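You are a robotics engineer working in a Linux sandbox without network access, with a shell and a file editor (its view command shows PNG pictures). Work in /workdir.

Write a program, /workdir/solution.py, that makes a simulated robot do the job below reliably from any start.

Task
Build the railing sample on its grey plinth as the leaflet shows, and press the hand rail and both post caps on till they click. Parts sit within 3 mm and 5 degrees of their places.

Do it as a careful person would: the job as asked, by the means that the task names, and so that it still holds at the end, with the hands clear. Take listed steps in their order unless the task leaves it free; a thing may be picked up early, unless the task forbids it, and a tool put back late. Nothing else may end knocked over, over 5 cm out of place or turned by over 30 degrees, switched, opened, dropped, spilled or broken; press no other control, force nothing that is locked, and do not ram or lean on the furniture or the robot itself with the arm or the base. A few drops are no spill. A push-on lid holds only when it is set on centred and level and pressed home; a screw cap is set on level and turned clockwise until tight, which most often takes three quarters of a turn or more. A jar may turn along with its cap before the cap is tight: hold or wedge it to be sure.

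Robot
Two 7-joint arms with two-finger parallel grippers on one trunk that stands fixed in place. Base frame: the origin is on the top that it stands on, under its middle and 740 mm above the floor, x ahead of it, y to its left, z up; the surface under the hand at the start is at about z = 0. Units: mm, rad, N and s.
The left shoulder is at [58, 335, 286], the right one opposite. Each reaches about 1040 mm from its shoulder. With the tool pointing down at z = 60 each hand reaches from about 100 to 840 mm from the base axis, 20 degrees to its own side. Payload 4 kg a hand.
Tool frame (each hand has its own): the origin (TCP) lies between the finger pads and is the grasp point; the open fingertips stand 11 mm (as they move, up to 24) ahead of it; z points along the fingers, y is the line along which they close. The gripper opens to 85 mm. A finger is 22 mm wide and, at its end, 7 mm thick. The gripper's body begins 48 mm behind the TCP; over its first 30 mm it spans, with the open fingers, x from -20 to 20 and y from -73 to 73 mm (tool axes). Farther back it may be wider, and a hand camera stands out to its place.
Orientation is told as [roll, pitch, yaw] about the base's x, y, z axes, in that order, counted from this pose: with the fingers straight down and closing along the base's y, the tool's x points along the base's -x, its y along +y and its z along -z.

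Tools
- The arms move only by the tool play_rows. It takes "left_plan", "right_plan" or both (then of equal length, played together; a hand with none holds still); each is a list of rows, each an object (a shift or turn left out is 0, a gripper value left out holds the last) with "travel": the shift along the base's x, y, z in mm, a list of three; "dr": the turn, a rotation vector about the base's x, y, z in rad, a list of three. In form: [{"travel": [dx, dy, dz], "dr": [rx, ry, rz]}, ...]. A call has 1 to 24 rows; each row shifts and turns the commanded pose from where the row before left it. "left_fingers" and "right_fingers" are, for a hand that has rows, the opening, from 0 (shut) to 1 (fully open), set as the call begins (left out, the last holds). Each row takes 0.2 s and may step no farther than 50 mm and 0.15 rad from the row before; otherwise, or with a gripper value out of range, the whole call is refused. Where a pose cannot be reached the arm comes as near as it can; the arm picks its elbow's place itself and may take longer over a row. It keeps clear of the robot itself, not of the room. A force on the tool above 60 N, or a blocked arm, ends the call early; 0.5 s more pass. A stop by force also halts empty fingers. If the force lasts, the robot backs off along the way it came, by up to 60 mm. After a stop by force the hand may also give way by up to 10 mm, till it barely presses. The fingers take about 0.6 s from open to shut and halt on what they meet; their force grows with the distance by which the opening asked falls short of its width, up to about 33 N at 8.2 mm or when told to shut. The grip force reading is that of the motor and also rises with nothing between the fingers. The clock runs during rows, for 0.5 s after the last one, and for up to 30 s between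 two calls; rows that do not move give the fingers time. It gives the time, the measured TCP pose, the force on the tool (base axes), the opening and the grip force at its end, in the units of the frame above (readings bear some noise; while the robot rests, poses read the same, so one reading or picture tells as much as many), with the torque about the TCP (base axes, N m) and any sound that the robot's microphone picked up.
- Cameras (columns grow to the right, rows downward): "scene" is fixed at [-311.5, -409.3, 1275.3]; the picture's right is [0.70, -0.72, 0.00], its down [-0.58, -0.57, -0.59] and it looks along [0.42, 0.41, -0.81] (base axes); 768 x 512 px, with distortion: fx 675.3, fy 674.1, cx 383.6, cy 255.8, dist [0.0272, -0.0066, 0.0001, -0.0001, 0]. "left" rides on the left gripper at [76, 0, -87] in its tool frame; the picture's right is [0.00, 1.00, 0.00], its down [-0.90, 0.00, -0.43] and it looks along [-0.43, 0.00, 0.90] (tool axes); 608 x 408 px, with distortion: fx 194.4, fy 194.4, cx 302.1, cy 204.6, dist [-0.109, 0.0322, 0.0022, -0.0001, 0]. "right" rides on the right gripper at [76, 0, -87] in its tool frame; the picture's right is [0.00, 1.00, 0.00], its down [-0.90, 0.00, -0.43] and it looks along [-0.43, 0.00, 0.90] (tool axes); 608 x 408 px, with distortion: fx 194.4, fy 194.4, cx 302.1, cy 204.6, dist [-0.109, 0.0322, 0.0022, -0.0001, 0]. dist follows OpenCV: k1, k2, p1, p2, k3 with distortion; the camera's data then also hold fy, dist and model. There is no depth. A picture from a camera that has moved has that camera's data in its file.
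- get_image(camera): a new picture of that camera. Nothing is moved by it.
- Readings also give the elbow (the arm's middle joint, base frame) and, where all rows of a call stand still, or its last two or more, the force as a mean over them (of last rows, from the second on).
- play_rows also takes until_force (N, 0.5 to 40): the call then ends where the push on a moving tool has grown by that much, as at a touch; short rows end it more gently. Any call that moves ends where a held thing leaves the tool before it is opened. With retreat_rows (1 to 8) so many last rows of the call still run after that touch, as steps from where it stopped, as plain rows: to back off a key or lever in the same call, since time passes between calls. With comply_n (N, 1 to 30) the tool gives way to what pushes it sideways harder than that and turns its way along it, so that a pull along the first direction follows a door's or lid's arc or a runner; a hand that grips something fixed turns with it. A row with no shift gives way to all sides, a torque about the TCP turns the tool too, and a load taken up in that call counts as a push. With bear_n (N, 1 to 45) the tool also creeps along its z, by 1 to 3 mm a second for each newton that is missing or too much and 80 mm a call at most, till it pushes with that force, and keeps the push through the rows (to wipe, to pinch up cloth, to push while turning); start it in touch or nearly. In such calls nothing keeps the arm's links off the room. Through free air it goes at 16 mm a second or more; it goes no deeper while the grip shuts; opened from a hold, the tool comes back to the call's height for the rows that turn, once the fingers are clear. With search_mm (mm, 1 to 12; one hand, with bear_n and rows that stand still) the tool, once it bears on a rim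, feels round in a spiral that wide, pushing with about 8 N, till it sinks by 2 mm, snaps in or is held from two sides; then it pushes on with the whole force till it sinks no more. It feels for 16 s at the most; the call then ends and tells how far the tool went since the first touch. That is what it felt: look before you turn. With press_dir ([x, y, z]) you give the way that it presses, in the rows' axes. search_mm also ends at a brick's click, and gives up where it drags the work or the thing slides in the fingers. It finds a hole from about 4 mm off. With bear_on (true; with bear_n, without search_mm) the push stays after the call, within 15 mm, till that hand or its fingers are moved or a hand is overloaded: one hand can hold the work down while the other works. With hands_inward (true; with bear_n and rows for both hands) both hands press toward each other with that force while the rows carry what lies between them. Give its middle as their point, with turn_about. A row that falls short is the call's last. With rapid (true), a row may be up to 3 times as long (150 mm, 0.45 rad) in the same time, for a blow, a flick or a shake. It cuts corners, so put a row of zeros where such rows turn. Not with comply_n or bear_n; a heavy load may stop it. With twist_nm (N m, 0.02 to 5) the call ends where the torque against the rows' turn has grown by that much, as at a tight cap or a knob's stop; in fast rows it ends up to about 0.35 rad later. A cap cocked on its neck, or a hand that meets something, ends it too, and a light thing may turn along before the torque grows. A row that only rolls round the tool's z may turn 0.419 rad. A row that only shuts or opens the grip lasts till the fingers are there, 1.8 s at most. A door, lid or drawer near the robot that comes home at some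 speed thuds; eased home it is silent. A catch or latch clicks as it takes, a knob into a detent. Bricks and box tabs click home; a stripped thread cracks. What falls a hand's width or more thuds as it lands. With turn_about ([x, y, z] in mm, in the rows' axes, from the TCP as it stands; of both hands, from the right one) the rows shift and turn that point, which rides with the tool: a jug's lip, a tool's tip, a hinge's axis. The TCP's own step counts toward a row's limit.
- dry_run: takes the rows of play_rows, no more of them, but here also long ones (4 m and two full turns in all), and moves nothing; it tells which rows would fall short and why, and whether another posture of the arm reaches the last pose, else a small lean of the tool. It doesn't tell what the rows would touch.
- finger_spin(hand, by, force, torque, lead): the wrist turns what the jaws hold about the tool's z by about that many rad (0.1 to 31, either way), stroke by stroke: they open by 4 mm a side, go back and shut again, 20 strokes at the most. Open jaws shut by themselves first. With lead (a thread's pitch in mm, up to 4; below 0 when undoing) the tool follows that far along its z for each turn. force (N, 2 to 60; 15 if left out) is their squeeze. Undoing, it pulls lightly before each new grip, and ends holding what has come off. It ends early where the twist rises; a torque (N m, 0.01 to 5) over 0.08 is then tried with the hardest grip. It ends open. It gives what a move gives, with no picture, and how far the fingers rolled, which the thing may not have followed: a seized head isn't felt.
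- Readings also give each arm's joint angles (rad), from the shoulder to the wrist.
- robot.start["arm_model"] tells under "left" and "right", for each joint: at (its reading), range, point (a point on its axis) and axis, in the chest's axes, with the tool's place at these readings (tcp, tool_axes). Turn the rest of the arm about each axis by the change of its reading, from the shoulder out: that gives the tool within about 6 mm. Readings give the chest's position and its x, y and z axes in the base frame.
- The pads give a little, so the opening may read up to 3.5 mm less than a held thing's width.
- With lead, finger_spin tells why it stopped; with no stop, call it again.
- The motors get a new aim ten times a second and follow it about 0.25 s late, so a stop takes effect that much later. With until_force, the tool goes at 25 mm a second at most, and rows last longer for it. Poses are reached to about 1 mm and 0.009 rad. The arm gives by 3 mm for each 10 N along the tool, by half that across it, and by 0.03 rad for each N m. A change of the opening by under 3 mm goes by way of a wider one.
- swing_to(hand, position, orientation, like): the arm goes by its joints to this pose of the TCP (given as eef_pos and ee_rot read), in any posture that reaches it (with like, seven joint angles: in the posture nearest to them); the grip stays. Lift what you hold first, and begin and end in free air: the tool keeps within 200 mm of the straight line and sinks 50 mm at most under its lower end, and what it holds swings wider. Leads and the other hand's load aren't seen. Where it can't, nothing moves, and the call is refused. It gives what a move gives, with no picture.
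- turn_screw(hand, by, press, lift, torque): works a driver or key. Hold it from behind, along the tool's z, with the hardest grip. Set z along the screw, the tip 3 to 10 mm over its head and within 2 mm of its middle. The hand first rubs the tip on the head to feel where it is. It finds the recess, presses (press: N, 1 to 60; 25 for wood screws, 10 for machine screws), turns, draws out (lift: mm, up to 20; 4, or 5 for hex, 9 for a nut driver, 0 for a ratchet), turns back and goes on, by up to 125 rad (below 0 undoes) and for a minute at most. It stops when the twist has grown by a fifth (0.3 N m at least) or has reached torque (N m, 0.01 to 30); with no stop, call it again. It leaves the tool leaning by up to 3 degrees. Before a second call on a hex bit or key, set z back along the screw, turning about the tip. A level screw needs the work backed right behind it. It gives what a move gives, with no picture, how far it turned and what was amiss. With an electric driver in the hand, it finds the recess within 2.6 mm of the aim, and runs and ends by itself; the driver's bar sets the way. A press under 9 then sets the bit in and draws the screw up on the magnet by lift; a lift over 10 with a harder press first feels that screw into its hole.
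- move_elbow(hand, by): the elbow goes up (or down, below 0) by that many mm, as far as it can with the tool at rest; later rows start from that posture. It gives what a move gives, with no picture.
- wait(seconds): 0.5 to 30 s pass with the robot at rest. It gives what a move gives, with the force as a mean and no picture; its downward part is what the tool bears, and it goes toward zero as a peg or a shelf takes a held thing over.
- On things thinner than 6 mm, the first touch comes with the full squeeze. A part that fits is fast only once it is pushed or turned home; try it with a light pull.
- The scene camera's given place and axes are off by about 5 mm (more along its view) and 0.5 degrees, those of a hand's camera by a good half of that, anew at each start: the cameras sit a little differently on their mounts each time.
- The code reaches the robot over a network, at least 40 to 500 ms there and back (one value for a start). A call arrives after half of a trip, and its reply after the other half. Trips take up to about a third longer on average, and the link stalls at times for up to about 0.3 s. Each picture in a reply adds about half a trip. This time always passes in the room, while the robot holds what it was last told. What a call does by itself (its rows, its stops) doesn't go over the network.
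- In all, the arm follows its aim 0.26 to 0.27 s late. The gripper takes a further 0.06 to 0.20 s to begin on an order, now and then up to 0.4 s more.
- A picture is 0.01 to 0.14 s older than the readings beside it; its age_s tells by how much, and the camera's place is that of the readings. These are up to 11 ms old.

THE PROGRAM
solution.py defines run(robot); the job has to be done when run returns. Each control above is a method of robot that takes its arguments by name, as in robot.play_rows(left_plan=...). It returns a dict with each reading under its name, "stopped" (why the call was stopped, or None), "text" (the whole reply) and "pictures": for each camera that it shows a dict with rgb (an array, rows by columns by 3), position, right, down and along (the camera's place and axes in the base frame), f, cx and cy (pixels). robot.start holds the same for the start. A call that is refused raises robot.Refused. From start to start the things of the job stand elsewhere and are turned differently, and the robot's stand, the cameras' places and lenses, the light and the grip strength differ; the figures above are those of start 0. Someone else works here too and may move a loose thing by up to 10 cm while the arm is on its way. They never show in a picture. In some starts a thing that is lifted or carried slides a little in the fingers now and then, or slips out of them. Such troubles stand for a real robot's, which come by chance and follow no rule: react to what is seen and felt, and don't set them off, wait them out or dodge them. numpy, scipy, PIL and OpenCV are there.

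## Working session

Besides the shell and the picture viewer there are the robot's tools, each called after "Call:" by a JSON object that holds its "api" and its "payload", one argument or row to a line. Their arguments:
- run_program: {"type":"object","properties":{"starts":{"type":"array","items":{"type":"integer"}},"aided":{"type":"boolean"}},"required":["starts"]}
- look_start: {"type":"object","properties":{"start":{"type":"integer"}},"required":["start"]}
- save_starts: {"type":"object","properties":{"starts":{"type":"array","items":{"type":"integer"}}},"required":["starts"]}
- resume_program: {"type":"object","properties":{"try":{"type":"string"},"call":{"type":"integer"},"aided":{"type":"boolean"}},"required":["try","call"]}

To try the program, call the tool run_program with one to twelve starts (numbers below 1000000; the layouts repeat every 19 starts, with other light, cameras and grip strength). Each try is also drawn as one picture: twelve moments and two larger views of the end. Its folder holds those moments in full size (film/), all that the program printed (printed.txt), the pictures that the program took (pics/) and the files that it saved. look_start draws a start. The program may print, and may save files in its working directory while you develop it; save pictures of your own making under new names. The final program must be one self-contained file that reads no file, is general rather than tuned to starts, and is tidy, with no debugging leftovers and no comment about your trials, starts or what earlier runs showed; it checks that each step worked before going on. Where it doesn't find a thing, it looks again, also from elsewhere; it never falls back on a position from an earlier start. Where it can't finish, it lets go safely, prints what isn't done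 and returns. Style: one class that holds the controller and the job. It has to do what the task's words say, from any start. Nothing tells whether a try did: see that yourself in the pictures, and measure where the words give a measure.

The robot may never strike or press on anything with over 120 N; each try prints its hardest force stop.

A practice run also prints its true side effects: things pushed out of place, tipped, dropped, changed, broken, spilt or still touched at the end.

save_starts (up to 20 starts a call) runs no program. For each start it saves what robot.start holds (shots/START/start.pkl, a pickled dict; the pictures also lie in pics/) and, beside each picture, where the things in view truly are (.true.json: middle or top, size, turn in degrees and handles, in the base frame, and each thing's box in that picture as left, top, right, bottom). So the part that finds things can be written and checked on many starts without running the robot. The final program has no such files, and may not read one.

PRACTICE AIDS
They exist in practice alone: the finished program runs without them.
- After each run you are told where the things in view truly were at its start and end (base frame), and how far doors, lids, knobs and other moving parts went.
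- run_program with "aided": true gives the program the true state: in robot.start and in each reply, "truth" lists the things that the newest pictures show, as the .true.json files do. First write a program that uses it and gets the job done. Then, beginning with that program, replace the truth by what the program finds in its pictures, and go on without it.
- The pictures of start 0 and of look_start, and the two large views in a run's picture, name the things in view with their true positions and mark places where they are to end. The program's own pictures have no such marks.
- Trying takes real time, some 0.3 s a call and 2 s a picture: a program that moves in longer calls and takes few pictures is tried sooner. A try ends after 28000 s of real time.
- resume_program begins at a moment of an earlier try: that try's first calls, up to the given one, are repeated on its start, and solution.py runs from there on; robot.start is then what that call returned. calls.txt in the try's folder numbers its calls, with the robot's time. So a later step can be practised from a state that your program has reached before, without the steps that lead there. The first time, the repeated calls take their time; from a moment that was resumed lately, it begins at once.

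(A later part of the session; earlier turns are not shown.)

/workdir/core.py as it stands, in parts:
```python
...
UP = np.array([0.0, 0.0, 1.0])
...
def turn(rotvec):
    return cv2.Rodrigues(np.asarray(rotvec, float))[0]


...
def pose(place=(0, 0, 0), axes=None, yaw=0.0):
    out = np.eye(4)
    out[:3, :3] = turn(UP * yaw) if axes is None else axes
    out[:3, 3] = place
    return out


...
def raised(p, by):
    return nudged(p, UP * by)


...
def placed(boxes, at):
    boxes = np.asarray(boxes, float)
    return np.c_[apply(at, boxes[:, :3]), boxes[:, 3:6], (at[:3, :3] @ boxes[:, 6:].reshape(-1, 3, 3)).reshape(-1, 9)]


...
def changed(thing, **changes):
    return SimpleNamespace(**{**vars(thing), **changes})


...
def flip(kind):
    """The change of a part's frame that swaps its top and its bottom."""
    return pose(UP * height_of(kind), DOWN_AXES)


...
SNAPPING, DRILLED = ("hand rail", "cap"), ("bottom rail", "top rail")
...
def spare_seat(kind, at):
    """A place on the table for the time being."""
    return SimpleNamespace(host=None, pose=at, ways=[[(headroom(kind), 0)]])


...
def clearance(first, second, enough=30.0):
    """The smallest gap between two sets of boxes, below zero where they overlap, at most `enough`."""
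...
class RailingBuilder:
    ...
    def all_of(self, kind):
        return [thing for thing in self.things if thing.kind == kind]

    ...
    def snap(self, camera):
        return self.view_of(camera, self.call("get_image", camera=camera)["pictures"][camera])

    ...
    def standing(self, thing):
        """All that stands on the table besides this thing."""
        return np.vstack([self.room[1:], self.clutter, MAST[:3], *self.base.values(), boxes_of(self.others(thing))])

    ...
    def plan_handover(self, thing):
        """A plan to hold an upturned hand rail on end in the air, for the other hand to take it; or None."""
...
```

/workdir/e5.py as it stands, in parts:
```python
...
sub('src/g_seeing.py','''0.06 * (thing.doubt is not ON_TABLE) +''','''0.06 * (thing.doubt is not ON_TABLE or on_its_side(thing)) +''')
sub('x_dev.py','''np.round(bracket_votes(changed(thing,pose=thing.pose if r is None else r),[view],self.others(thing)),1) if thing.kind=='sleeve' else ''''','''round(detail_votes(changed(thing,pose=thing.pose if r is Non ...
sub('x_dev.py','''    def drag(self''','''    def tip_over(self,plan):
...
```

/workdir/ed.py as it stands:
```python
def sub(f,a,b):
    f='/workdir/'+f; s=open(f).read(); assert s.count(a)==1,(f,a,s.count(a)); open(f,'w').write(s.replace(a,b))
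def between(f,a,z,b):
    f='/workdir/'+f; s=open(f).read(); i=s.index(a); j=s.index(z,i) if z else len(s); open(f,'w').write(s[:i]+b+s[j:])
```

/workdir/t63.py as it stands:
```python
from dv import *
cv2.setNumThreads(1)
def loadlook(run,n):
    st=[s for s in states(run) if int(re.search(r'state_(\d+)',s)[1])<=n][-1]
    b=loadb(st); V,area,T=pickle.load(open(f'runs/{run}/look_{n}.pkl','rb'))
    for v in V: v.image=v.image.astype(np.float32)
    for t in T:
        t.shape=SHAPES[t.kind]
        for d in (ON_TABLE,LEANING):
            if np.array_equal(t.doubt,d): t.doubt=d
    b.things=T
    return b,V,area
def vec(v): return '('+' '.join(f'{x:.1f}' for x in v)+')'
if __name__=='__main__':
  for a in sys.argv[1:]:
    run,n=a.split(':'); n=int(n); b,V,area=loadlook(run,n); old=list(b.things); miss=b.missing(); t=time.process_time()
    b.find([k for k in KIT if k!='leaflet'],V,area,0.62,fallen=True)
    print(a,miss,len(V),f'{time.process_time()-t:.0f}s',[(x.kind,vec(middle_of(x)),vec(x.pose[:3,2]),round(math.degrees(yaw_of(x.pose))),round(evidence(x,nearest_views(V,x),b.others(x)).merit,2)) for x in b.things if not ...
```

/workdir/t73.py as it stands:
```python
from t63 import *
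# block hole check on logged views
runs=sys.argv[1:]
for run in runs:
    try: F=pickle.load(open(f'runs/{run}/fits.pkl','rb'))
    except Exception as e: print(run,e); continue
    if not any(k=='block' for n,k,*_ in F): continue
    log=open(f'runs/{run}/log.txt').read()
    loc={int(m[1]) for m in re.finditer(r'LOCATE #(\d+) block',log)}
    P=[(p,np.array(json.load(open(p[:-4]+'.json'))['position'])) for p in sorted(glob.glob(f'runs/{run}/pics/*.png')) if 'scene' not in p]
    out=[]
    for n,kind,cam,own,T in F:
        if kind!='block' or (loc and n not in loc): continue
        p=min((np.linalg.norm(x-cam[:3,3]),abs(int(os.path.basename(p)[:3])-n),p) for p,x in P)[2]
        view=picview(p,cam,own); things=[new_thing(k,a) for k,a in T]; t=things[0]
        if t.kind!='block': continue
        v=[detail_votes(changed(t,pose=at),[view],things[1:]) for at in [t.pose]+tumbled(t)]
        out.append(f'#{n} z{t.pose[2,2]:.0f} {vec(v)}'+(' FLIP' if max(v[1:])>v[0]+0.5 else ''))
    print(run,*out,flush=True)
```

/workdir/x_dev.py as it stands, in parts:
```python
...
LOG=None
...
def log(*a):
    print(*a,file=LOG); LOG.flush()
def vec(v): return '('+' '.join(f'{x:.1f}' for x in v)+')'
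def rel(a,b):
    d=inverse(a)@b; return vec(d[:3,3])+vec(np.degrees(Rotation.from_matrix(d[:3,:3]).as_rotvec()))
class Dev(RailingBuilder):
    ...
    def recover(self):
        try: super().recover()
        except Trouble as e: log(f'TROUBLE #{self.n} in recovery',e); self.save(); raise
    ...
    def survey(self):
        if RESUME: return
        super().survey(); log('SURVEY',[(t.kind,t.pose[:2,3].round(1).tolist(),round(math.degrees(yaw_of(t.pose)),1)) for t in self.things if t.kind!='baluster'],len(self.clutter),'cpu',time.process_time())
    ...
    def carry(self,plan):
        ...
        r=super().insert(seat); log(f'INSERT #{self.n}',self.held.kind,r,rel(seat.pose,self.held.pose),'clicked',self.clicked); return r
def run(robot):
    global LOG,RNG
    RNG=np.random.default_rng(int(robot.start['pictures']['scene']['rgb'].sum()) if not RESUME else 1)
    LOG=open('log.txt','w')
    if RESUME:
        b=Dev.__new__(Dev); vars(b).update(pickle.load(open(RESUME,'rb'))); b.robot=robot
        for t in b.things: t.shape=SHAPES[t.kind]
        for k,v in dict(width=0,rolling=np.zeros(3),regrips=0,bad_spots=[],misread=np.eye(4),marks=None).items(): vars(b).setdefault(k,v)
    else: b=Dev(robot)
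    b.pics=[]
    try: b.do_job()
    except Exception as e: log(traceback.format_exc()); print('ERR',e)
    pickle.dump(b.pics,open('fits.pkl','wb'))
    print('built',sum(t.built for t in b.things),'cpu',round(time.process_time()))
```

```bash
cd /workdir; time python t73.py $(for d in runs/0{24,25,26,27,28,30,31,32}_*; do [ -f $d/fits.pkl ] && [ -n "$(ls $d/pics 2>/dev/null | head -1)" ] && basename $d; done) 2>&1 | cut -c1-230
```

```text
027_start67 #87 z1 (3.3 -0.0 0.2) #110 z1 (2.8 0.4 -0.0) #133 z-0 (3.1 -0.0 -0.2)
027_start69 #81 z1 (3.4 -1.1 -0.0) #100 z1 (3.5 -0.8 -0.0)
027_start82 #78 z1 (3.1 -0.0 -0.9) #97 z1 (3.1 -1.4 -0.0)
027_start83 #82 z1 (3.0 -0.0 -0.3) #104 z1 (3.1 -0.9 -0.0)
027_start84 #129 z1 (3.1 -1.7 -0.0) #149 z1 (3.2 -0.0 -0.7)
027_start85 #90 z1 (3.2 -0.0 -0.7) #114 z1 (2.8 -1.6 -0.0)
027_start86 #80 z1 (3.6 -0.0 -1.0) #100 z1 (3.5 -0.0 -0.8)
027_start87 #146 z1 (3.4 -0.0 -0.9) #170 z1 (3.4 -0.0 -0.9)
027_start88 #90 z1 (3.2 -0.5 -0.0) #109 z1 (3.2 -0.0 -0.0)
027_start89 #74 z1 (3.4 -0.4 -0.0) #97 z1 (2.8 -0.0 -2.0) #118 z1 (3.0 -0.0 -1.8)
027_start90 #85 z1 (3.4 -0.0 -1.4) #104 z1 (3.3 -1.5 -0.0)
027_start91 #82 z1 (3.3 -0.0 -1.4) #104 z1 (3.0 -1.6 -0.0)
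030_start104 #85 z1 (3.3 -0.0 -0.8) #108 z1 (2.8 -1.6 -0.0)
030_start105 #85 z1 (3.0 -0.0 -0.6) #108 z1 (3.3 -0.0 -0.8)
030_start106 #85 z1 (2.9 0.1 -0.0) #106 z1 (3.0 -0.0 -1.1)
030_start107 #81 z1 (-5.2 -3.7 -0.0) FLIP #94 z1 (3.3 -0.1 -0.0) #119 z1 (3.4 0.1 -0.0)
030_start108 #84 z1 (3.3 -0.3 -0.0) #103 z1 (3.2 -0.0 -1.1)
030_start109 #86 z1 (3.4 -0.0 -1.0) #107 z1 (3.2 -1.3 -0.0)
030_start110 #82 z1 (3.2 -0.0 -1.1) #103 z1 (2.7 -1.4 -0.0)
030_start111 #103 z1 (3.1 -1.8 -0.0) #122 z1 (3.1 -0.0 -1.3)
030_start112 #107 z1 (3.3 -1.6 -0.0) #128 z1 (2.4 -0.0 -0.0)
030_start113 #116 z1 (3.1 -0.9 -0.0) #138 z1 (3.0 -1.1 -0.0)
030_start114 #84 z1 (3.0 -1.0 -0.0) #129 z1 (3.6 -0.5 -0.0)
030_start115 #132 z1 (3.2 -0.0 0.2) #157 z1 (3.0 -0.6 -0.0)
031_start116 #117 z1 (3.5 -0.9 -0.0) #141 z1 (3.1 -1.3 -0.0) #165 z0 (-0.0 -1.6 -0.0)
031_start117 #105 z1 (3.3 0.1 -0.0) #126 z1 (3.3 -0.3 -0.0)
031_start118 #111 z1 (3.3 -1.2 -0.0) #134 z1 (3.3 -0.0 0.3) #154 z1 (3.0 -0.0 -1.4)
031_start119 #90 z1 (3.3 -1.0 -0.0) #111 z1 (3.4 -0.0 -1.6) #132 z1 (3.2 -0.0 -0.7)
031_start120 #83 z1 (3.4 -0.0 -1.3) #114 z1 (3.1 -0.9 -0.0)
031_start121 #98 z1 (3.5 -0.5 -0.0) #118 z1 (3.3 -0.8 -0.0) #141 z1 (3.4 0.3 -0.0)
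031_start122 #109 z1 (3.1 -0.0 -1.2) #150 z1 (3.3 -0.0 -0.9) #169 z1 (2.8 -1.4 -0.0) #190 z1 (3.1 -0.0 0.4)
031_start123 #148 z1 (3.2 -0.9 -0.0) #173 z1 (3.2 -0.0 -0.6) #197 z1 (2.7 -1.4 -0.0)
031_start124 #82 z1 (3.3 -0.0 0.3) #105 z1 (3.3 -0.0 -0.1) #124 z1 (3.2 -0.9 -0.0)
031_start125 #80 z1 (3.5 -0.5 -0.0) #101 z1 (3.4 -0.0 -1.5)
032_start116 #108 z1 (3.5 -1.1 -0.0) #135 z1 (3.0 -0.9 -0.0) #157 z1 (-5.4 -4.1 -0.0) FLIP #172 z1 (3.6 -1.1 -0.0)
032_start120 #85 z1 (3.3 -0.0 -1.2) #105 z1 (2.9 0.1 -0.0)
032_start121 #120 z1 (3.4 -1.0 -0.0) #140 z1 (3.3 0.6 -0.0) #162 z1 (-1.6 -0.0 0.3) FLIP #253 z1 (-1.9 -0.0 -0.4) FLIP #258 z1 (-2.3 -0.0 0.6) FLIP #349 z1 (-1.7 -0.0 0.0) FLIP #356 z1 (-1.4 -0.7 -0.0) FLIP #380 z1 (3.5 -0.9 -0.0)
032_start122 #129 z1 (3.1 -0.0 -1.9) #154 z1 (3.3 -0.0 0.1) #175 z1 (2.8 -1.4 -0.0) #196 z1 (3.2 -1.4 -0.0) #313 z1 (1.0 -0.0 0.3) #367 z-0 (2.8 -1.7 -0.0)
032_start125 #173 z1 (3.7 0.5 -0.0) #196 z-0 (-0.2 -1.9 -0.0) #219 z1 (3.2 -0.0 -0.6) #241 z1 (3.5 -1.1 -0.0)
032_start126 #85 z1 (3.0 -0.6 -0.0) #115 z1 (3.0 -0.7 -0.0)
032_start127 #115 z1 (3.4 -1.1 -0.0) #134 z1 (-4.8 -0.0 -4.8) FLIP #148 z1 (3.2 -0.9 -0.0)
032_start128 #80 z1 (3.3 -0.0 -0.8) #102 z1 (3.3 -1.2 -0.0) #125 z-0 (2.1 -1.5 -0.0)
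032_start129 #81 z1 (3.4 -0.0 -1.1) #99 z1 (-4.3 -5.3 -0.0) FLIP #116 z1 (3.2 -0.0 -0.8)
032_start130 #107 z1 (3.2 -1.2 -0.0) #128 z1 (3.2 -0.0 -1.9) #149 z1 (3.5 -0.8 -0.0)
real	0m2.150s
user	0m2.125s
sys	0m0.135s
```

```bash
cd /workdir; cat src/a_head.py | sed -n 1,70p; sed -n '/^def flip/,$p' src/b_shapes.py
```

```text
"""Build the railing sample on its plinth, in the order of the leaflet.

Every part is described by a small edge model.  The hand cameras find the parts by fitting these
models to their pictures; the arms then set them on with guarded, force-checked moves.
Lengths are in mm, angles in rad, forces in N, and poses are 4 x 4 matrices in the base frame.
"""
import collections
import contextlib
import functools
import heapq
import itertools
import math
from types import SimpleNamespace

import cv2
import numpy as np
from scipy import ndimage
from scipy.spatial.transform import Rotation

UP = np.array([0.0, 0.0, 1.0])
DOWN_AXES = np.diag([-1.0, 1.0, -1.0])
CORNERS = np.array(list(itertools.product((-1, 1), repeat=3)))
NO_BOXES = np.zeros((0, 15))
HANDS = ("left", "right")
OPEN = 85.0
CELL = 2.5  # the grid on which the table is searched
MARGIN = 15.0  # the gap that a moving hand keeps to everything else
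CEILING = 400.0  # the height at which a hand is clear of all that is on the table

# The kit's measures: heights over the table for the plinth, over its own foot for a sleeve.
PLINTH_TOP, POST_FOOT, PIN_TOP, STUB_TOP = 28.0, 32.0, 38.0, 125.5
LOWER_SHELF, UPPER_SHELF, SLEEVE_TOP, RACK_FLOOR = 20.0, 136.0, 190.0, 8.0
POST_X, PIN_X, HOLE_PITCH, RACK_PITCH, CHANNEL_WIDTH = 150.0, 55.0, 30.8, 36.0, 35.0

# How far a pose may be off in a fit: three deviations of shift and three of turn.
ON_TABLE = np.array([20, 20, 0.01, 1e-4, 1e-4, 0.3])
LEANING = np.array([20, 20, 10, 0.2, 0.2, 0.3])
IN_RACK = np.array([4, 4, 0.01, 1e-4, 1e-4, 1e-4])
IN_SEAT = np.array([3, 3, 3, 0.03, 0.03, 0.05])
ON_PIN = np.array([2, 2, 1, 1e-4, 1e-4, 0.3])
LENGTHWISE = np.array([20, 0.01, 0.01, 1e-4, 1e-4, 1e-4])
CROSSWISE = np.array([0.4, 20, 0.01, 1e-4, 1e-4, 0.3])


class Trouble(Exception):
    """A step did not go as it should."""


# ---------------------------------------------------------------------------- poses

def unit(v):
    return v / (np.linalg.norm(v, axis=-1, keepdims=True) + 1e-12)


def turn(rotvec):
    return cv2.Rodrigues(np.asarray(rotvec, float))[0]


def turn_between(a, b):
    """The rotation vector, in the outer frame, that turns pose a to pose b."""
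    return Rotation.from_matrix(b[:3, :3] @ a[:3, :3].T).as_rotvec()


def pose(place=(0, 0, 0), axes=None, yaw=0.0):
    out = np.eye(4)
    out[:3, :3] = turn(UP * yaw) if axes is None else axes
    out[:3, 3] = place
    return out


def flip(kind):
    """The change of a part's frame that swaps its top and its bottom."""
    return pose(UP * height_of(kind), DOWN_AXES)


@functools.cache
def symmetries(kind):
    """The changes of a part's frame that leave the part as it is."""
    shape = SHAPES[kind]
    turns = [pose(yaw=k * 2 * math.pi / shape.turns) for k in range(shape.turns)]
    return turns + [flip(kind) @ each for each in turns if kind in ("skirt", "block", "baluster")]


def resting(kind, axes):
    """The part turned like this, with its lowest point on the table and its middle over the origin."""
    points = SHAPES[kind].points @ axes.T
    return pose(np.r_[-(points.min(0) + points.max(0))[:2] / 2, -points[:, 2].min()], axes)


@functools.cache
def fallen_poses(kind):
    """The other ways than upright in which a part can rest on a flat top."""
    quarter = math.pi / 2
    tilts = {"sleeve": [(quarter, 0), (-quarter, 0), (0, quarter), (0, -quarter)], "baluster": [(0, quarter)],
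             "block": [(0, quarter)], "skirt": [(0, quarter)], "light": [(0, quarter), (0, math.pi)],
             "cap": [(0, quarter), (0, math.pi - 0.49), (0, math.pi)], "bottom rail": [(quarter, 0)],
             "top rail": [(quarter, 0)], "hand rail": [(math.pi, 0)]}
    return [resting(kind, turn((*tilt, 0))) for tilt in tilts.get(kind, [])]


def rests_of(thing):
    """All the ways in which a part can rest on a flat top, the one most like its present pose first."""
    return sorted([np.eye(4)] + fallen_poses(thing.kind),
                  key=lambda rest: -max((rest @ each)[2, :3] @ thing.pose[2, :3] for each in symmetries(thing.kind)))


def tumbled(thing):
    """The poses of a block on the same spot, with its hole along one of its other two axes."""
    foot = np.r_[middle_of(thing)[:2], heights_of(boxes_of([thing]))[0]]
    return [nudged(resting(thing.kind, thing.pose[:3, :3] @ turn(axis * math.pi / 2)), foot) for axis in np.eye(3)[:2]]


def laid_on(boxes, at):
    """The pose in which a rail comes to rest on upright boxes, if it sinks onto them from a level one."""
    steps = np.arange(-126, 127, 2)
    spots = apply(at, steps[:, None] * (1, 0, 0))
    local = np.einsum("nbi,bij->nbj", spots[:, None] - boxes[:, :3], boxes[:, 6:].reshape(-1, 3, 3))
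    tops = ((np.abs(local) < boxes[:, 3:6] + 1)[..., :2].all(-1) * (boxes[:, 2] + boxes[:, 5])).max(1)
    height, slope = min(((tops - slope * steps).max(), slope) for slope in np.arange(-0.5, 0.5, 0.005))
    return raised(at, height - at[2, 3]) @ pose(axes=turn((0, -math.atan(slope), 0)))


@functools.cache
def leaning_poses(kind):
    """The ways in which a part can lean on something, in steps that move its ends by about a finger's width."""
    step = min(0.35, 32 / np.ptp(SHAPES[kind].points, axis=0).max())
    last = {"sleeve": 2.2, "light": math.pi, "cap": math.pi}.get(kind, 0.7 if "rail" in kind else math.pi / 2)
    axes = [(0, 1, 0), (0, -1, 0), (1, 0, 0), (-1, 0, 0)][:4 if kind == "sleeve" else kind in HOLDS]
    return [resting(kind, turn(np.multiply(axis, tilt))) for axis in axes for tilt in np.arange(step, last, step)]


# How each part is held: the width between the fingers, and how low on the part the fingertips may reach.
HOLDS = {"skirt": (56, 4), "block": (22, 8), "sleeve": (44, 156), "bottom rail": (28, 6), "baluster": (14, 93),
         "top rail": (28, 3), "hand rail": (42, 5), "light": (44, 16), "cap": (54, 2.5)}

# The leaflet's steps: the part, what it is set on, its seats there (x, z, yaw), and the heights over
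# a seat at which it has to find its way into, onto or between something.
STEPS = [("skirt", "plinth", [(-POST_X, PLINTH_TOP, 0), (POST_X, PLINTH_TOP, 0)], (98, 4)),
         ("block", "plinth", [(-PIN_X, PLINTH_TOP, 0), (PIN_X, PLINTH_TOP, 0)], (10,)),
         ("sleeve", "plinth", [(-POST_X, POST_FOOT, 0), (POST_X, POST_FOOT, math.pi)], (94, 14)),
         ("bottom rail", "plinth", [(0, POST_FOOT + LOWER_SHELF, 0)], (12,)),
         ("baluster", "bottom rail", [(k * HOLE_PITCH, 5, 0) for k in range(-3, 4)], (22,)),
         ("top rail", "plinth", [(0, POST_FOOT + UPPER_SHELF, 0)], (54, 15)),
         ("hand rail", "top rail", [(0, 8, 0)], (32, 10)),
         ("light", "sleeve", [(0, SLEEVE_TOP - 12, 0)], (12,)),
         ("cap", "light", [(0, 34, 0)], (7,))]
SNAPPING, DRILLED = ("hand rail", "cap"), ("bottom rail", "top rail")


def grasp_pose(kind, pitch, offset):
    """The tool's pose in the part's frame, pitched about the line on which the fingers close."""
    width, lowest = HOLDS[kind]
    axes = turn((0, pitch, 0)) @ DOWN_AXES
    tip = np.array([offset + 6 * axes[0, 2], 0, lowest + 11 * abs(math.sin(pitch))])
    return pose(tip - finger_reach(width - 2) * axes[:, 2], axes)


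@functools.cache
def grasps_of(kind, upright):
    """The ways to hold a part, as (cost, grasp); a positive pitch raises the camera's side."""
    styles = [(pitch, 0) for pitch in (0, 0.2, 0.4, 0.6, 0.8)]
    if kind == "skirt":
        styles += [(0.5, 16), (0.6, 12), (0.7, 7)]
    if "rail" in kind:
        styles += [(pitch, offset) for pitch in (0, 0.3) for offset in (-50, -25, 25, 50)]
    elif not upright:
        styles = [(pitch, max(0, 6 * math.sin(pitch) + 11 * abs(math.cos(pitch)) + 2.6 - HOLDS[kind][0] / 2))
                  for pitch in np.arange(0.4, 2.8, 0.195)]
    styles = {(pitch * (6 - side) + abs(offset) / 20, side * pitch, side * offset)
              for pitch, offset in styles for side in (1, -1)}
    grasps = [(cost, change @ grasp_pose(kind, pitch, offset))
              for cost, pitch, offset in sorted(styles) for change in QUARTER_TURNS[::2 if "rail" in kind else 1]]
    if kind in DRILLED and not upright:  # on its side, it is held by its upper third
        side = inverse(fallen_poses(kind)[0])
        grasps += [(cost, side @ raised(grasp, 18 - HOLDS[kind][1])) for cost, grasp in grasps]
    if kind == "hand rail" and not upright:  # upturned, it is held by the walls of its channel
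        grasps += [(cost, flip(kind) @ raised(grasp, 4)) for cost, grasp in grasps]
    return grasps


def grip_width(kind, grasp):
    if kind == "hand rail" and grasp[2, 2] > 0:
        return CHANNEL_WIDTH
    return height_of(kind) if abs(grasp[2, 1]) > 0.9 else HOLDS[kind][0]


def on_its_side(thing):
    return thing.kind in DRILLED and abs(thing.pose[2, 1]) > 0.9


def headroom(kind):
    """The gap under a carried part: more than it can slide in the fingers."""
    return max(22, height_of(kind) - HOLDS[kind][1] + 3)


def final_seat(kind, host, offset, entries):
    """A part's place, with its ways in as (height, yaw): the bottom rail turns in under the upper brackets."""
    ways = [[(entries[0] + headroom(kind), 0)]]
    if kind == "bottom rail":
        ways = [[(195, yaw), (24, yaw), (24, 0)] for yaw in (0.4, -0.4)]
    return SimpleNamespace(host=host, offset=offset, pose=host.pose @ offset, entries=entries, ways=ways)


def spare_seat(kind, at):
    """A place on the table for the time being."""
    return SimpleNamespace(host=None, pose=at, ways=[[(headroom(kind), 0)]])


def middle_of(thing):
    return apply(thing.pose, UP * heights_of(thing.shape.boxes)[1] / 2)


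def over_seat(seat, height, yaw=0.0):
    return nudged(seat.pose, UP * height, UP * yaw)


def poses_between(poses, step):
    """Poses along the straight lines that join these."""
    out = [poses[0]]
    for a, b in zip(poses, poses[1:]):
        shift, spin = b[:3, 3] - a[:3, 3], turn_between(a, b)
        count = int(max(np.linalg.norm(shift), 150 * np.linalg.norm(spin)) / step) + 1
        out += [nudged(a, shift * k / count, spin * k / count) for k in range(1, count + 1)]
    return out
```

```bash
cd /workdir; cat src/f_motion.py
```

```text
class RailingBuilder:
    """Drives the two arms, keeps track of the parts and builds the railing."""

    def __init__(self, robot):
        self.robot = robot
        self.state = dict(robot.start)
        chest = np.array(robot.start["chest position"])
        self.shoulder = {hand: np.r_[robot.start["arm_model"][hand]["point"][0][:2], 0] + chest for hand in HANDS}
        self.base = {hand: np.vstack([column(*self.shoulder[hand][:2], 0, 200, 50),
                                      column(*self.shoulder[hand][:2], 200, 340, 60)]) for hand in HANDS}
        self.aim = {hand: self.tool(hand) for hand in HANDS}
        self.opening = dict.fromkeys(HANDS, OPEN)
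        self.parked = dict.fromkeys(HANDS, False)
        self.hand = "right"  # the hand that moved last
        self.held = None
        self.width = 0.0  # the held part's width between the fingers
        self.in_hand = self.gripped = None  # the held part's pose in the tool's frame: now, and when it was gripped
        self.misread = np.eye(4)  # how the camera's idea of that pose is off
        self.marks = None  # where the camera last saw the held part's edges
        self.clicked = False  # whether a click was heard since the last part was picked up
        self.searches = self.regrips = 0
        self.mirages = []  # poses at which a closer look did not show what seemed to be there
        self.things = []
        self.doubtful = []  # spots round which the table has to be looked over again
        self.failed = []  # tool poses at which a grasp or a swing came to nothing
        self.bad_spots = []  # places on the table that could not be got to, or where a part could not be gripped
        self.rolling = np.zeros(3)  # the side of a rail that was last rolled to the top
        pictures = robot.start["pictures"]
        self.white = {name: table_colour(picture["rgb"]) for name, picture in pictures.items()}
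        self.mounts = {hand: np.eye(4) for hand in HANDS}
        self.camera_seat = inverse(self.tool("left")) @ camera_pose(pictures["left"])
        self.views = [self.view_of(name, picture) for name, picture in pictures.items()]
        self.far_x, self.far_y, self.room = measure_room(self.views)
        self.clutter = np.array([slab(0, 290, 2000)])

    # ------------------------------------------------------------------------ readings and plain moves

    def call(self, control, **arguments):
        """Use one of the robot's controls, take in its readings, and notice a click or a lost part."""
        reply = getattr(self.robot, control)(**arguments)
        self.state.update(reply)
        self.clicked |= any(sound in reply["text"].partition("heard:")[2] for sound in ("snap", "click"))
        if self.held is not None:
            thing, before = self.held, self.held.pose
            thing.pose = self.tool(self.hand) @ self.in_hand
            if self.state[self.hand + "_width"] < self.width - 6 or "left the tool" in reply["text"]:
                self.held, self.aim[self.hand] = None, self.tool(self.hand)
                self.fingers(self.hand, self.width + 5)
                self.lose(thing, before if control == "swing_to" else None)
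                raise Trouble(f"the {thing.kind} slipped out of the fingers")
        return reply

    def tool(self, hand):
        axes = Rotation.from_euler("xyz", self.state[hand + "_ee_rot"]).as_matrix() @ DOWN_AXES
        return pose(self.state[hand + "_eef_pos"], axes)

    def angles(self, hand):
        return np.array(self.state[hand + "_joint angles"]) * JOINT_SIGNS[hand]

    def force(self, hand):
        return float(np.linalg.norm(self.state[hand + "_contact_force"]))

    def move(self, hand, goal, control, /, **arguments):
        """Make a move and keep track of the commanded pose; tell why the move stopped early, if it did."""
        self.hand, self.parked[hand] = hand, False
        stopped = self.call(control, **arguments)["stopped"]
        self.aim[hand] = self.tool(hand) if stopped or distance(goal, self.tool(hand)) > 4 else goal
        return stopped

    def slide(self, hand, goal, step=25.0, **guard):
        """Move the tool on a straight line."""
        shift, spin = goal[:3, 3] - self.aim[hand][:3, 3], turn_between(self.aim[hand], goal)
        count = min(24, int(max(np.linalg.norm(shift), np.linalg.norm(spin) * 200) / step) + 1)
        rows = [{"travel": (shift / count).tolist(), "dr": (spin / count).tolist()}] * count
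        return self.move(hand, goal, "play_rows", **{hand + "_plan": rows}, **guard)

    def follow(self, hand, tools, **guard):
        """Move the tool gently through these poses, as far as they are in reach; tell whether all were."""
        tools = poses_between([self.aim[hand]] + tools, 15)
        for first in range(1, len(tools), 24):
            part = [self.aim[hand]] + tools[first:first + 24]
            rows = [{"travel": (b - a)[:3, 3].tolist(), "dr": turn_between(a, b).tolist()}
                    for a, b in zip(part, part[1:])]
            if len(rows) > 2 and "fall short" in self.robot.dry_run(**{hand + "_plan": rows})["text"]:
                return False
            if self.move(hand, part[-1], "play_rows", **{hand + "_plan": rows}, **guard):
                self.doubtful.append(self.tool(hand)[:2, 3])
                raise Trouble(f"the {hand} arm was held up on its way")
            if self.aim[hand] is not part[-1]:
                return False
        return True

    def settle(self, hand, goal):
        """Move the tool to a pose in free air and take up what it falls short."""
        for _ in range(3):
            if not self.follow(hand, [goal], until_force=6):
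                raise Trouble(f"the place is out of the {hand} arm's reach")
            here = self.tool(hand)
            if math.dist(goal[:2, 3], here[:2, 3]) < 0.8 and np.linalg.norm(turn_between(here, goal)) < 0.005:
                return
            self.aim[hand] = here

    def fingers(self, hand, opening):
        """Open or shut the fingers and tell how wide they end."""
        self.call("play_rows", **{hand + "_plan": [{}], hand + "_fingers": min(opening / OPEN, 1.0)})
        self.opening[hand] = max(opening, self.state[hand + "_width"])
        return self.state[hand + "_width"]

    def swing(self, hand, angles):
        tool = arm_frames(self.shoulder[hand], angles)[2]
        orientation = Rotation.from_matrix(tool[:3, :3] @ DOWN_AXES).as_euler("xyz")
        if self.move(hand, tool, "swing_to", hand=hand, position=tool[:3, 3].tolist(),
                     orientation=orientation.tolist(), like=(angles * JOINT_SIGNS[hand]).tolist()):
            self.doubtful.append(self.tool(hand)[:2, 3])
            raise Trouble(f"the {hand} arm met something on its way")

    # ------------------------------------------------------------------------ keeping clear

    def others(self, *but):
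        return [thing for thing in self.things if not any(thing is skipped for skipped in but)]

    def all_of(self, kind):
        return [thing for thing in self.things if thing.kind == kind]

    def robot_boxes(self, hand):
        return np.vstack([self.base[hand], arm_boxes(self.shoulder[hand], self.angles(hand)),
                          placed(hand_boxes(self.opening[hand]), self.tool(hand))])

    def obstacles(self, hand, but=(), other_arm=True):
        """All that stands round this arm, less the held part and the things given."""
        other = other_hand(hand)
        return np.vstack([self.room, self.clutter, MAST, self.robot_boxes(other) if other_arm else self.base[other],
                          boxes_of(self.others(self.held, *but))])

    def carried(self, hand):
        """The boxes of the hand and of what it holds, in the tool's frame."""
        boxes = hand_boxes(self.opening[hand])
        if self.held is not None and hand == self.hand:
            return np.vstack([boxes, placed(self.held.shape.boxes, self.in_hand)])
        return boxes

    def gap(self, hand, postures, carried, obstacles):
        """The smallest gap of hand, load and arm to the obstacles over these postures."""
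        shoulder = self.shoulder[hand]
        hands = np.vstack([placed(carried, arm_frames(shoulder, angles)[2]) for angles in postures])
        arms = np.vstack([arm_boxes(shoulder, angles) for angles in postures])
        return min(clearance(hands, np.vstack([obstacles, self.base[hand]])), clearance(arms, obstacles) + MARGIN)

    def swing_gap(self, hand, start, end, carried, obstacles):
        """The gap along a swing; none at all if the tool would dip on its way."""
        postures, track = swing_path(self.shoulder[hand], start, end)
        if track[:, 2].min() < min(track[0, 2], track[-1, 2]) - 40:
            return -math.inf
        return self.gap(hand, postures, carried, obstacles)

    def route(self, hand, goal, refused=()):
        """The quickest free chain of swings to these joint angles, by way of raised and upright poses."""
        start, shoulder = self.angles(hand), self.shoulder[hand]
        carried, obstacles = self.carried(hand), self.obstacles(hand)
        gaps = [self.gap(hand, [start], carried, obstacles), max(3, self.gap(hand, [goal], carried, obstacles))]
        ends = [min(MARGIN, 0.7 * gap, gap - 1) for gap in gaps]
        shifts = [UP * rise for rise in (60, 130, 210, 300)] + [apply(side, (90, 0, 40)) for side in QUARTER_TURNS]
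        nodes = [start, goal] + [arm_angles(shoulder, nudged(arm_frames(shoulder, angles)[2], shift))
                                 for angles in (start, goal) for shift in shifts]
        for share, radius, height in itertools.product((0, 0.33, 0.67, 1), (160, 240, 400, 540), (280, 400)):
            between = start + share * (goal - start)
            for roll in {between[6], start[6], goal[6]}:
                nodes.append(upright_angles(shoulder, between[0], radius, height, roll))
        nodes = [node for node in nodes if node is not None]
        queue, chains = [(0.0, 0.0, 0, 0)], {}
        while queue and 1 not in chains:
            _, spent, node, last = heapq.heappop(queue)
            leg = np.array([nodes[last], nodes[node]])
            needed = min(ends[0] if last == 0 else MARGIN, ends[1] if node == 1 else MARGIN)
            if node in chains or node and self.swing_gap(hand, *leg, carried, obstacles) < needed:
                continue
            stops = [leg[0]] + swing_stops(shoulder, *leg)
            if node and any(np.abs(piece - other).max() < 0.3 for piece in zip(stops, stops[1:]) for other in refused):
                continue
            chains[node] = chains[last] + stops[1:] if node else []
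            for onward, angles in enumerate(nodes):
                cost = spent + np.abs(angles - nodes[node]).max() + 0.1 * np.abs(angles - nodes[node]).sum() + 0.5
                heapq.heappush(queue, (cost + np.abs(goal - angles).max() + 0.5 * (onward != 1), cost, onward, node))
        return chains.get(1, [])

    def travel(self, hand, goal):
        """Bring the arm to these joint angles through free air: by another way or from higher up, if need be."""
        refused = []
        for _ in range(6):
            route = self.route(hand, goal, refused)
            try:
                for angles in route:
                    self.swing(hand, angles)
            except self.robot.Refused:
                refused.append(np.array([self.angles(hand), angles]))
                continue
            if route:
                return
            if self.tool(hand)[2, 3] > CEILING - 10:
                break
            self.withdraw(hand, 60)
        raise Trouble(f"the {hand} arm finds no free way")

    def parking(self, hand, keep_clear):
        """A raised posture out to the arm's own side, as far round as the wall and the other arm's work allow."""
        side = 1 if hand == "left" else -1
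        obstacles = np.vstack([self.obstacles(hand, other_arm=False), keep_clear])
        for heading, (radius, height) in itertools.product(np.arange(1.3, -0.7, -0.1),
                                                           ((320, 400), (200, 450), (450, 400))):
            angles = upright_angles(self.shoulder[hand], side * heading, radius, height, self.angles(hand)[6])
            if self.gap(hand, [angles], self.carried(hand), obstacles) > 1.5 * MARGIN:
                return angles
        return None

    def park(self, hand, keep_clear=NO_BOXES):
        """Take an arm out of the other one's way."""
        if not self.parked[hand] or clearance(self.robot_boxes(hand)[6:], keep_clear) < MARGIN:
            angles = self.parking(hand, keep_clear)
            if angles is None:
                raise Trouble(f"the {hand} arm cannot make room")
            self.travel(hand, angles)
            self.parked[hand] = True
```

```bash
cd /workdir; grep -h "LOCATE #81 block" runs/030_start107/log.txt; grep -h "LOCATE #157 block" runs/032_start116/log.txt; grep -h "LOCATE #134 block" runs/032_start127/log.txt; grep -h "LOCATE #99 block" runs/032_start129/log.txt
cat build.py
python - <<'E'
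from ed import *
sub('x_dev.py','''def run(robot):
    global LOG,RNG''','''    reverse=False
    def takeover(self,plan):
        global grasp_pose
        if not self.reverse: return super().takeover(plan)
        g=grasp_pose; grasp_pose=lambda k,p,o: flip(k)@raised(g(k,p,o),4)
        try: return super().takeover(plan)
        finally: grasp_pose=g
    def hand_over(self,plan):
        log(f'HANDOVER #{self.n}',plan.hand,vec(plan.seat.pose[:3,3])); super().hand_over(plan)
    def press_in_place(self,seat):
        r=super().press_in_place(seat)
        if self.held.kind in SNAPPING: log(f'INPLACE #{self.n}',self.held.kind,r,rel(seat.pose,self.held.pose))
        return r
    def upturn(self):
        for _ in range(3):
            thing=self.all_of('hand rail')[0]; self.reverse=True; plan=None
            if thing.pose[2,2]<0: break
            for x, y, z, side in itertools.product((400, 500, 300), (0, 100, -100), (380, 430), (1, -1)):
                on_end = pose((x, y, z), turn(UP * side * math.pi / 2) @ turn((0, math.pi / 2, 0)))
                if clearance(placed(thing.shape.boxes, on_end), self.standing(thing)) > 25:
                    p = self.plan([thing], [spare_seat(thing.kind, on_end)])
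                    if p and (onward := self.takeover(p)): plan=changed(p,onward=onward); break
            self.reverse=False
            if plan is None: log('NO REVERSE PLAN'); return
            try: self.carry(plan)
            except Trouble: self.snap('scene'); self.recover()
    def turn_back(self):
        for _ in range(3):
            plan=self.plan_handover(self.all_of('hand rail')[0])
            if plan is None: log('NO HANDOVER PLAN'); return
            try: self.carry(plan)
            except Trouble: self.snap('scene'); self.recover()
    def build(self):
        if MODE=='turn':
            self.survey(); self.upturn(); self.turn_back(); return
        super().build()
MODE='@MODE@'
def run(robot):
    global LOG,RNG''')
s=open('build.py').read()
print('MODE' in s)
E
```

```text
LOCATE #81 block None -0.0
LOCATE #157 block None -0.0
LOCATE #134 block None -0.0
LOCATE #99 block None -0.0
import sys,glob,os
s=''.join(open(p).read() for p in sorted(glob.glob('/workdir/src/*.py')))
open('/workdir/core.py','w').write(s)
if len(sys.argv)>1: s+='\n\n'+open(sys.argv[1]).read().replace('@RESUME@','/workdir/runs/'+sys.argv[2] if len(sys.argv)>2 else '').replace('@CHAOS@',os.environ.get('CHAOS','0'))
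open('/workdir/solution.py','w').write(s)
False
```

```bash
cd /workdir; sed -i "s/.replace('@CHAOS@',os.environ.get('CHAOS','0'))/.replace('@CHAOS@',os.environ.get('CHAOS','0')).replace('@MODE@',os.environ.get('MODE',''))/" build.py; MODE=turn python build.py x_dev.py; python -c "import solution"; tail -22 solution.py | head -8
```

```text
            if plan is None: log('NO HANDOVER PLAN'); return
            try: self.carry(plan)
            except Trouble: self.snap('scene'); self.recover()
    def build(self):
        if MODE=='turn':
            self.survey(); self.upturn(); self.turn_back(); return
        super().build()
MODE='turn'
```

Call:
{"api": "run_program", "payload": {
  "starts": [116,120,125]
}}

```text
start 116: the program ran to its end; ended at 366 s after 161 calls; force stops 0; side effects: none; picture: runs/033_start116/film.png
truly, at the start (base frame, mm): post skirt middle [238.0, 204.0, 9.0], turned -97.0 degrees; post sleeve middle [86.0, -205.0, 95.0], turned -108.0 degrees; foot block middle [223.0, -14.0, 12.0], turned 117.0 degrees; amber post light middle [507.0, -166.0, 21.0], turned -79.0 degrees; post skirt middle [274.0, -130.0, 9.0], turned 51.0 degrees; post sleeve middle [603.0, -109.0, 95.0], turned -96.0 degrees; foot block middle [196.0, 138.0, 12.0], turned -6.0 degrees; amber post light middle [258.0, 85.0, 21.0], turned 96.0 degrees; thick bottom rail middle [392.0, 336.0, 14.0], turned 4.0 degrees; silver top rail middle [407.0, 388.0, 9.0], turned 0.0 degrees; black baluster middle [235.0, -286.0, 71.0], turned -96.0 degrees; black baluster middle [271.0, -290.0, 71.0], turned -96.0 degrees; black baluster middle [306.0, -293.0, 71.0], turned -96.0 degrees; black baluster middle [342.0, -297.0, 71.0],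 turned -96.0 degrees; black baluster middle [378.0, -300.0, 71.0], turned -96.0 degrees; black baluster middle [414.0, -304.0, 71.0], turned -96.0 degrees
truly, at the end (base frame, mm): post skirt middle [238.0, 204.0, 9.0], turned -97.0 degrees; post sleeve middle [86.0, -205.0, 95.0], turned -108.0 degrees; foot block middle [223.0, -14.0, 12.0], turned 117.0 degrees; amber post light middle [507.0, -166.0, 21.0], turned -79.0 degrees; post skirt middle [274.0, -130.0, 9.0], turned 51.0 degrees; post sleeve middle [603.0, -109.0, 95.0], turned -96.0 degrees; foot block middle [196.0, 138.0, 12.0], turned -6.0 degrees; amber post light middle [258.0, 85.0, 21.0], turned 96.0 degrees; thick bottom rail middle [392.0, 336.0, 14.0], turned 4.0 degrees; silver top rail middle [407.0, 388.0, 9.0], turned 0.0 degrees; black baluster middle [235.0, -286.0, 71.0], turned -96.0 degrees; black baluster middle [271.0, -290.0, 71.0], turned -96.0 degrees; black baluster middle [306.0, -293.0, 71.0], turned -96.0 degrees; black baluster middle [342.0, -297.0, 71.0], turned -96.0 degrees; black baluster middle [378.0, -300.0, 71.0], turned -96.0 degrees; black baluster middle [414.0, -304.0, 71.0], turned -96.0 degrees
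Not set on: 2 x skirt, 2 x block, 2 x sleeve, 1 x bottom rail, 7 x baluster, 1 x top rail, 1 x hand rail, 2 x light, 2 x cap.
built 0 cpu 44

start 120: the program ran to its end; ended at 353 s after 157 calls; force stops 0; side effects: none; picture: runs/033_start120/film.png
truly, at the start (base frame, mm): post skirt middle [161.0, 331.0, 9.0], turned -115.0 degrees; post sleeve middle [541.0, 185.0, 95.0], turned 163.0 degrees; foot block middle [92.0, 476.0, 12.0], turned 57.0 degrees; amber post light middle [210.0, 225.0, 21.0], turned 56.0 degrees; post skirt middle [147.0, 107.0, 9.0], turned -137.0 degrees; post sleeve middle [522.0, 421.0, 95.0], turned -160.0 degrees; foot block middle [228.0, 136.0, 12.0], turned -92.0 degrees; amber post light middle [268.0, 397.0, 21.0], turned -155.0 degrees; thick bottom rail middle [335.0, 717.0, 14.0], turned 6.0 degrees; silver top rail middle [396.0, 792.0, 9.0], turned -1.0 degrees; black baluster middle [406.0, 100.0, 71.0], turned -100.0 degrees; black baluster middle [441.0, 93.0, 71.0], turned -100.0 degrees; black baluster middle [477.0, 87.0, 71.0], turned -100.0 degrees; black baluster middle [512.0, 80.0, 71.0], turned -100.0 degrees; black baluster middle [548.0, 74.0, 71.0], turned -100.0 degrees; black baluster middle [583.0, 68.0, 71.0], turned -100.0 degrees
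truly, at the end (base frame, mm): post skirt middle [161.0, 331.0, 9.0], turned -115.0 degrees; post sleeve middle [541.0, 185.0, 95.0], turned 163.0 degrees; foot block middle [92.0, 476.0, 12.0], turned 57.0 degrees; amber post light middle [210.0, 225.0, 21.0], turned 56.0 degrees; post skirt middle [147.0, 107.0, 9.0], turned -137.0 degrees; post sleeve middle [522.0, 421.0, 95.0], turned -160.0 degrees; foot block middle [228.0, 136.0, 12.0], turned -92.0 degrees; amber post light middle [268.0, 397.0, 21.0], turned -155.0 degrees; thick bottom rail middle [335.0, 717.0, 14.0], turned 6.0 degrees; silver top rail middle [396.0, 792.0, 9.0], turned -1.0 degrees; black baluster middle [406.0, 100.0, 71.0], turned -100.0 degrees; black baluster middle [441.0, 93.0, 71.0], turned -100.0 degrees; black baluster middle [477.0, 87.0, 71.0], turned -100.0 degrees; black baluster middle [512.0, 80.0, 71.0], turned -100.0 degrees; black baluster middle [548.0, 74.0, 71.0], turned -100.0 degrees; black baluster middle [583.0, 68.0, 71.0], turned -100.0 degrees
Not set on: 2 x skirt, 2 x block, 2 x sleeve, 1 x bottom rail, 7 x baluster, 1 x top rail, 1 x hand rail, 2 x light, 2 x cap.
built 0 cpu 32

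start 125: the program ran to its end; ended at 358 s after 149 calls; force stops 0; side effects: none; picture: runs/033_start125/film.png
truly, at the start (base frame, mm): post skirt middle [104.0, 137.0, 9.0], turned 140.0 degrees; post sleeve middle [226.0, 58.0, 95.0], turned 150.0 degrees; foot block middle [487.0, 243.0, 12.0], turned -173.0 degrees; amber post light middle [99.0, 27.0, 21.0], turned -70.0 degrees; post skirt middle [464.0, -418.0, 9.0], turned 99.0 degrees; post sleeve middle [492.0, -51.0, 95.0], turned 69.0 degrees; foot block middle [373.0, -161.0, 12.0], turned -90.0 degrees; amber post light middle [579.0, -124.0, 21.0], turned -23.0 degrees; thick bottom rail middle [352.0, 324.0, 14.0], turned 4.0 degrees; silver top rail middle [403.0, 389.0, 9.0], turned 1.0 degrees; black baluster middle [300.0, -280.0, 71.0], turned -96.0 degrees; black baluster middle [336.0, -284.0, 71.0], turned -96.0 degrees; black baluster middle [372.0, -287.0, 71.0], turned -96.0 degrees; black baluster middle [407.0, -291.0, 71.0], turned -96.0 degrees; black baluster middle [443.0, -294.0, 71.0], turned -96.0 degrees; black baluster middle [479.0, -298.0, 71.0], turned -96.0 degrees
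truly, at the end (base frame, mm): post skirt middle [104.0, 137.0, 9.0], turned 140.0 degrees; post sleeve middle [226.0, 58.0, 95.0], turned 150.0 degrees; foot block middle [487.0, 243.0, 12.0], turned -173.0 degrees; amber post light middle [99.0, 27.0, 21.0], turned -70.0 degrees; post skirt middle [464.0, -418.0, 9.0], turned 99.0 degrees; post sleeve middle [492.0, -51.0, 95.0], turned 69.0 degrees; foot block middle [373.0, -161.0, 12.0], turned -90.0 degrees; amber post light middle [579.0, -124.0, 21.0], turned -23.0 degrees; thick bottom rail middle [352.0, 324.0, 14.0], turned 4.0 degrees; silver top rail middle [403.0, 389.0, 9.0], turned 1.0 degrees; black baluster middle [300.0, -280.0, 71.0], turned -96.0 degrees; black baluster middle [336.0, -284.0, 71.0], turned -96.0 degrees; black baluster middle [372.0, -287.0, 71.0], turned -96.0 degrees; black baluster middle [407.0, -291.0, 71.0], turned -96.0 degrees; black baluster middle [443.0, -294.0, 71.0], turned -96.0 degrees; black baluster middle [479.0, -298.0, 71.0], turned -96.0 degrees
Not set on: 2 x skirt, 2 x block, 2 x sleeve, 1 x bottom rail, 7 x baluster, 1 x top rail, 1 x hand rail, 2 x light, 2 x cap.
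built 0 cpu 43
```

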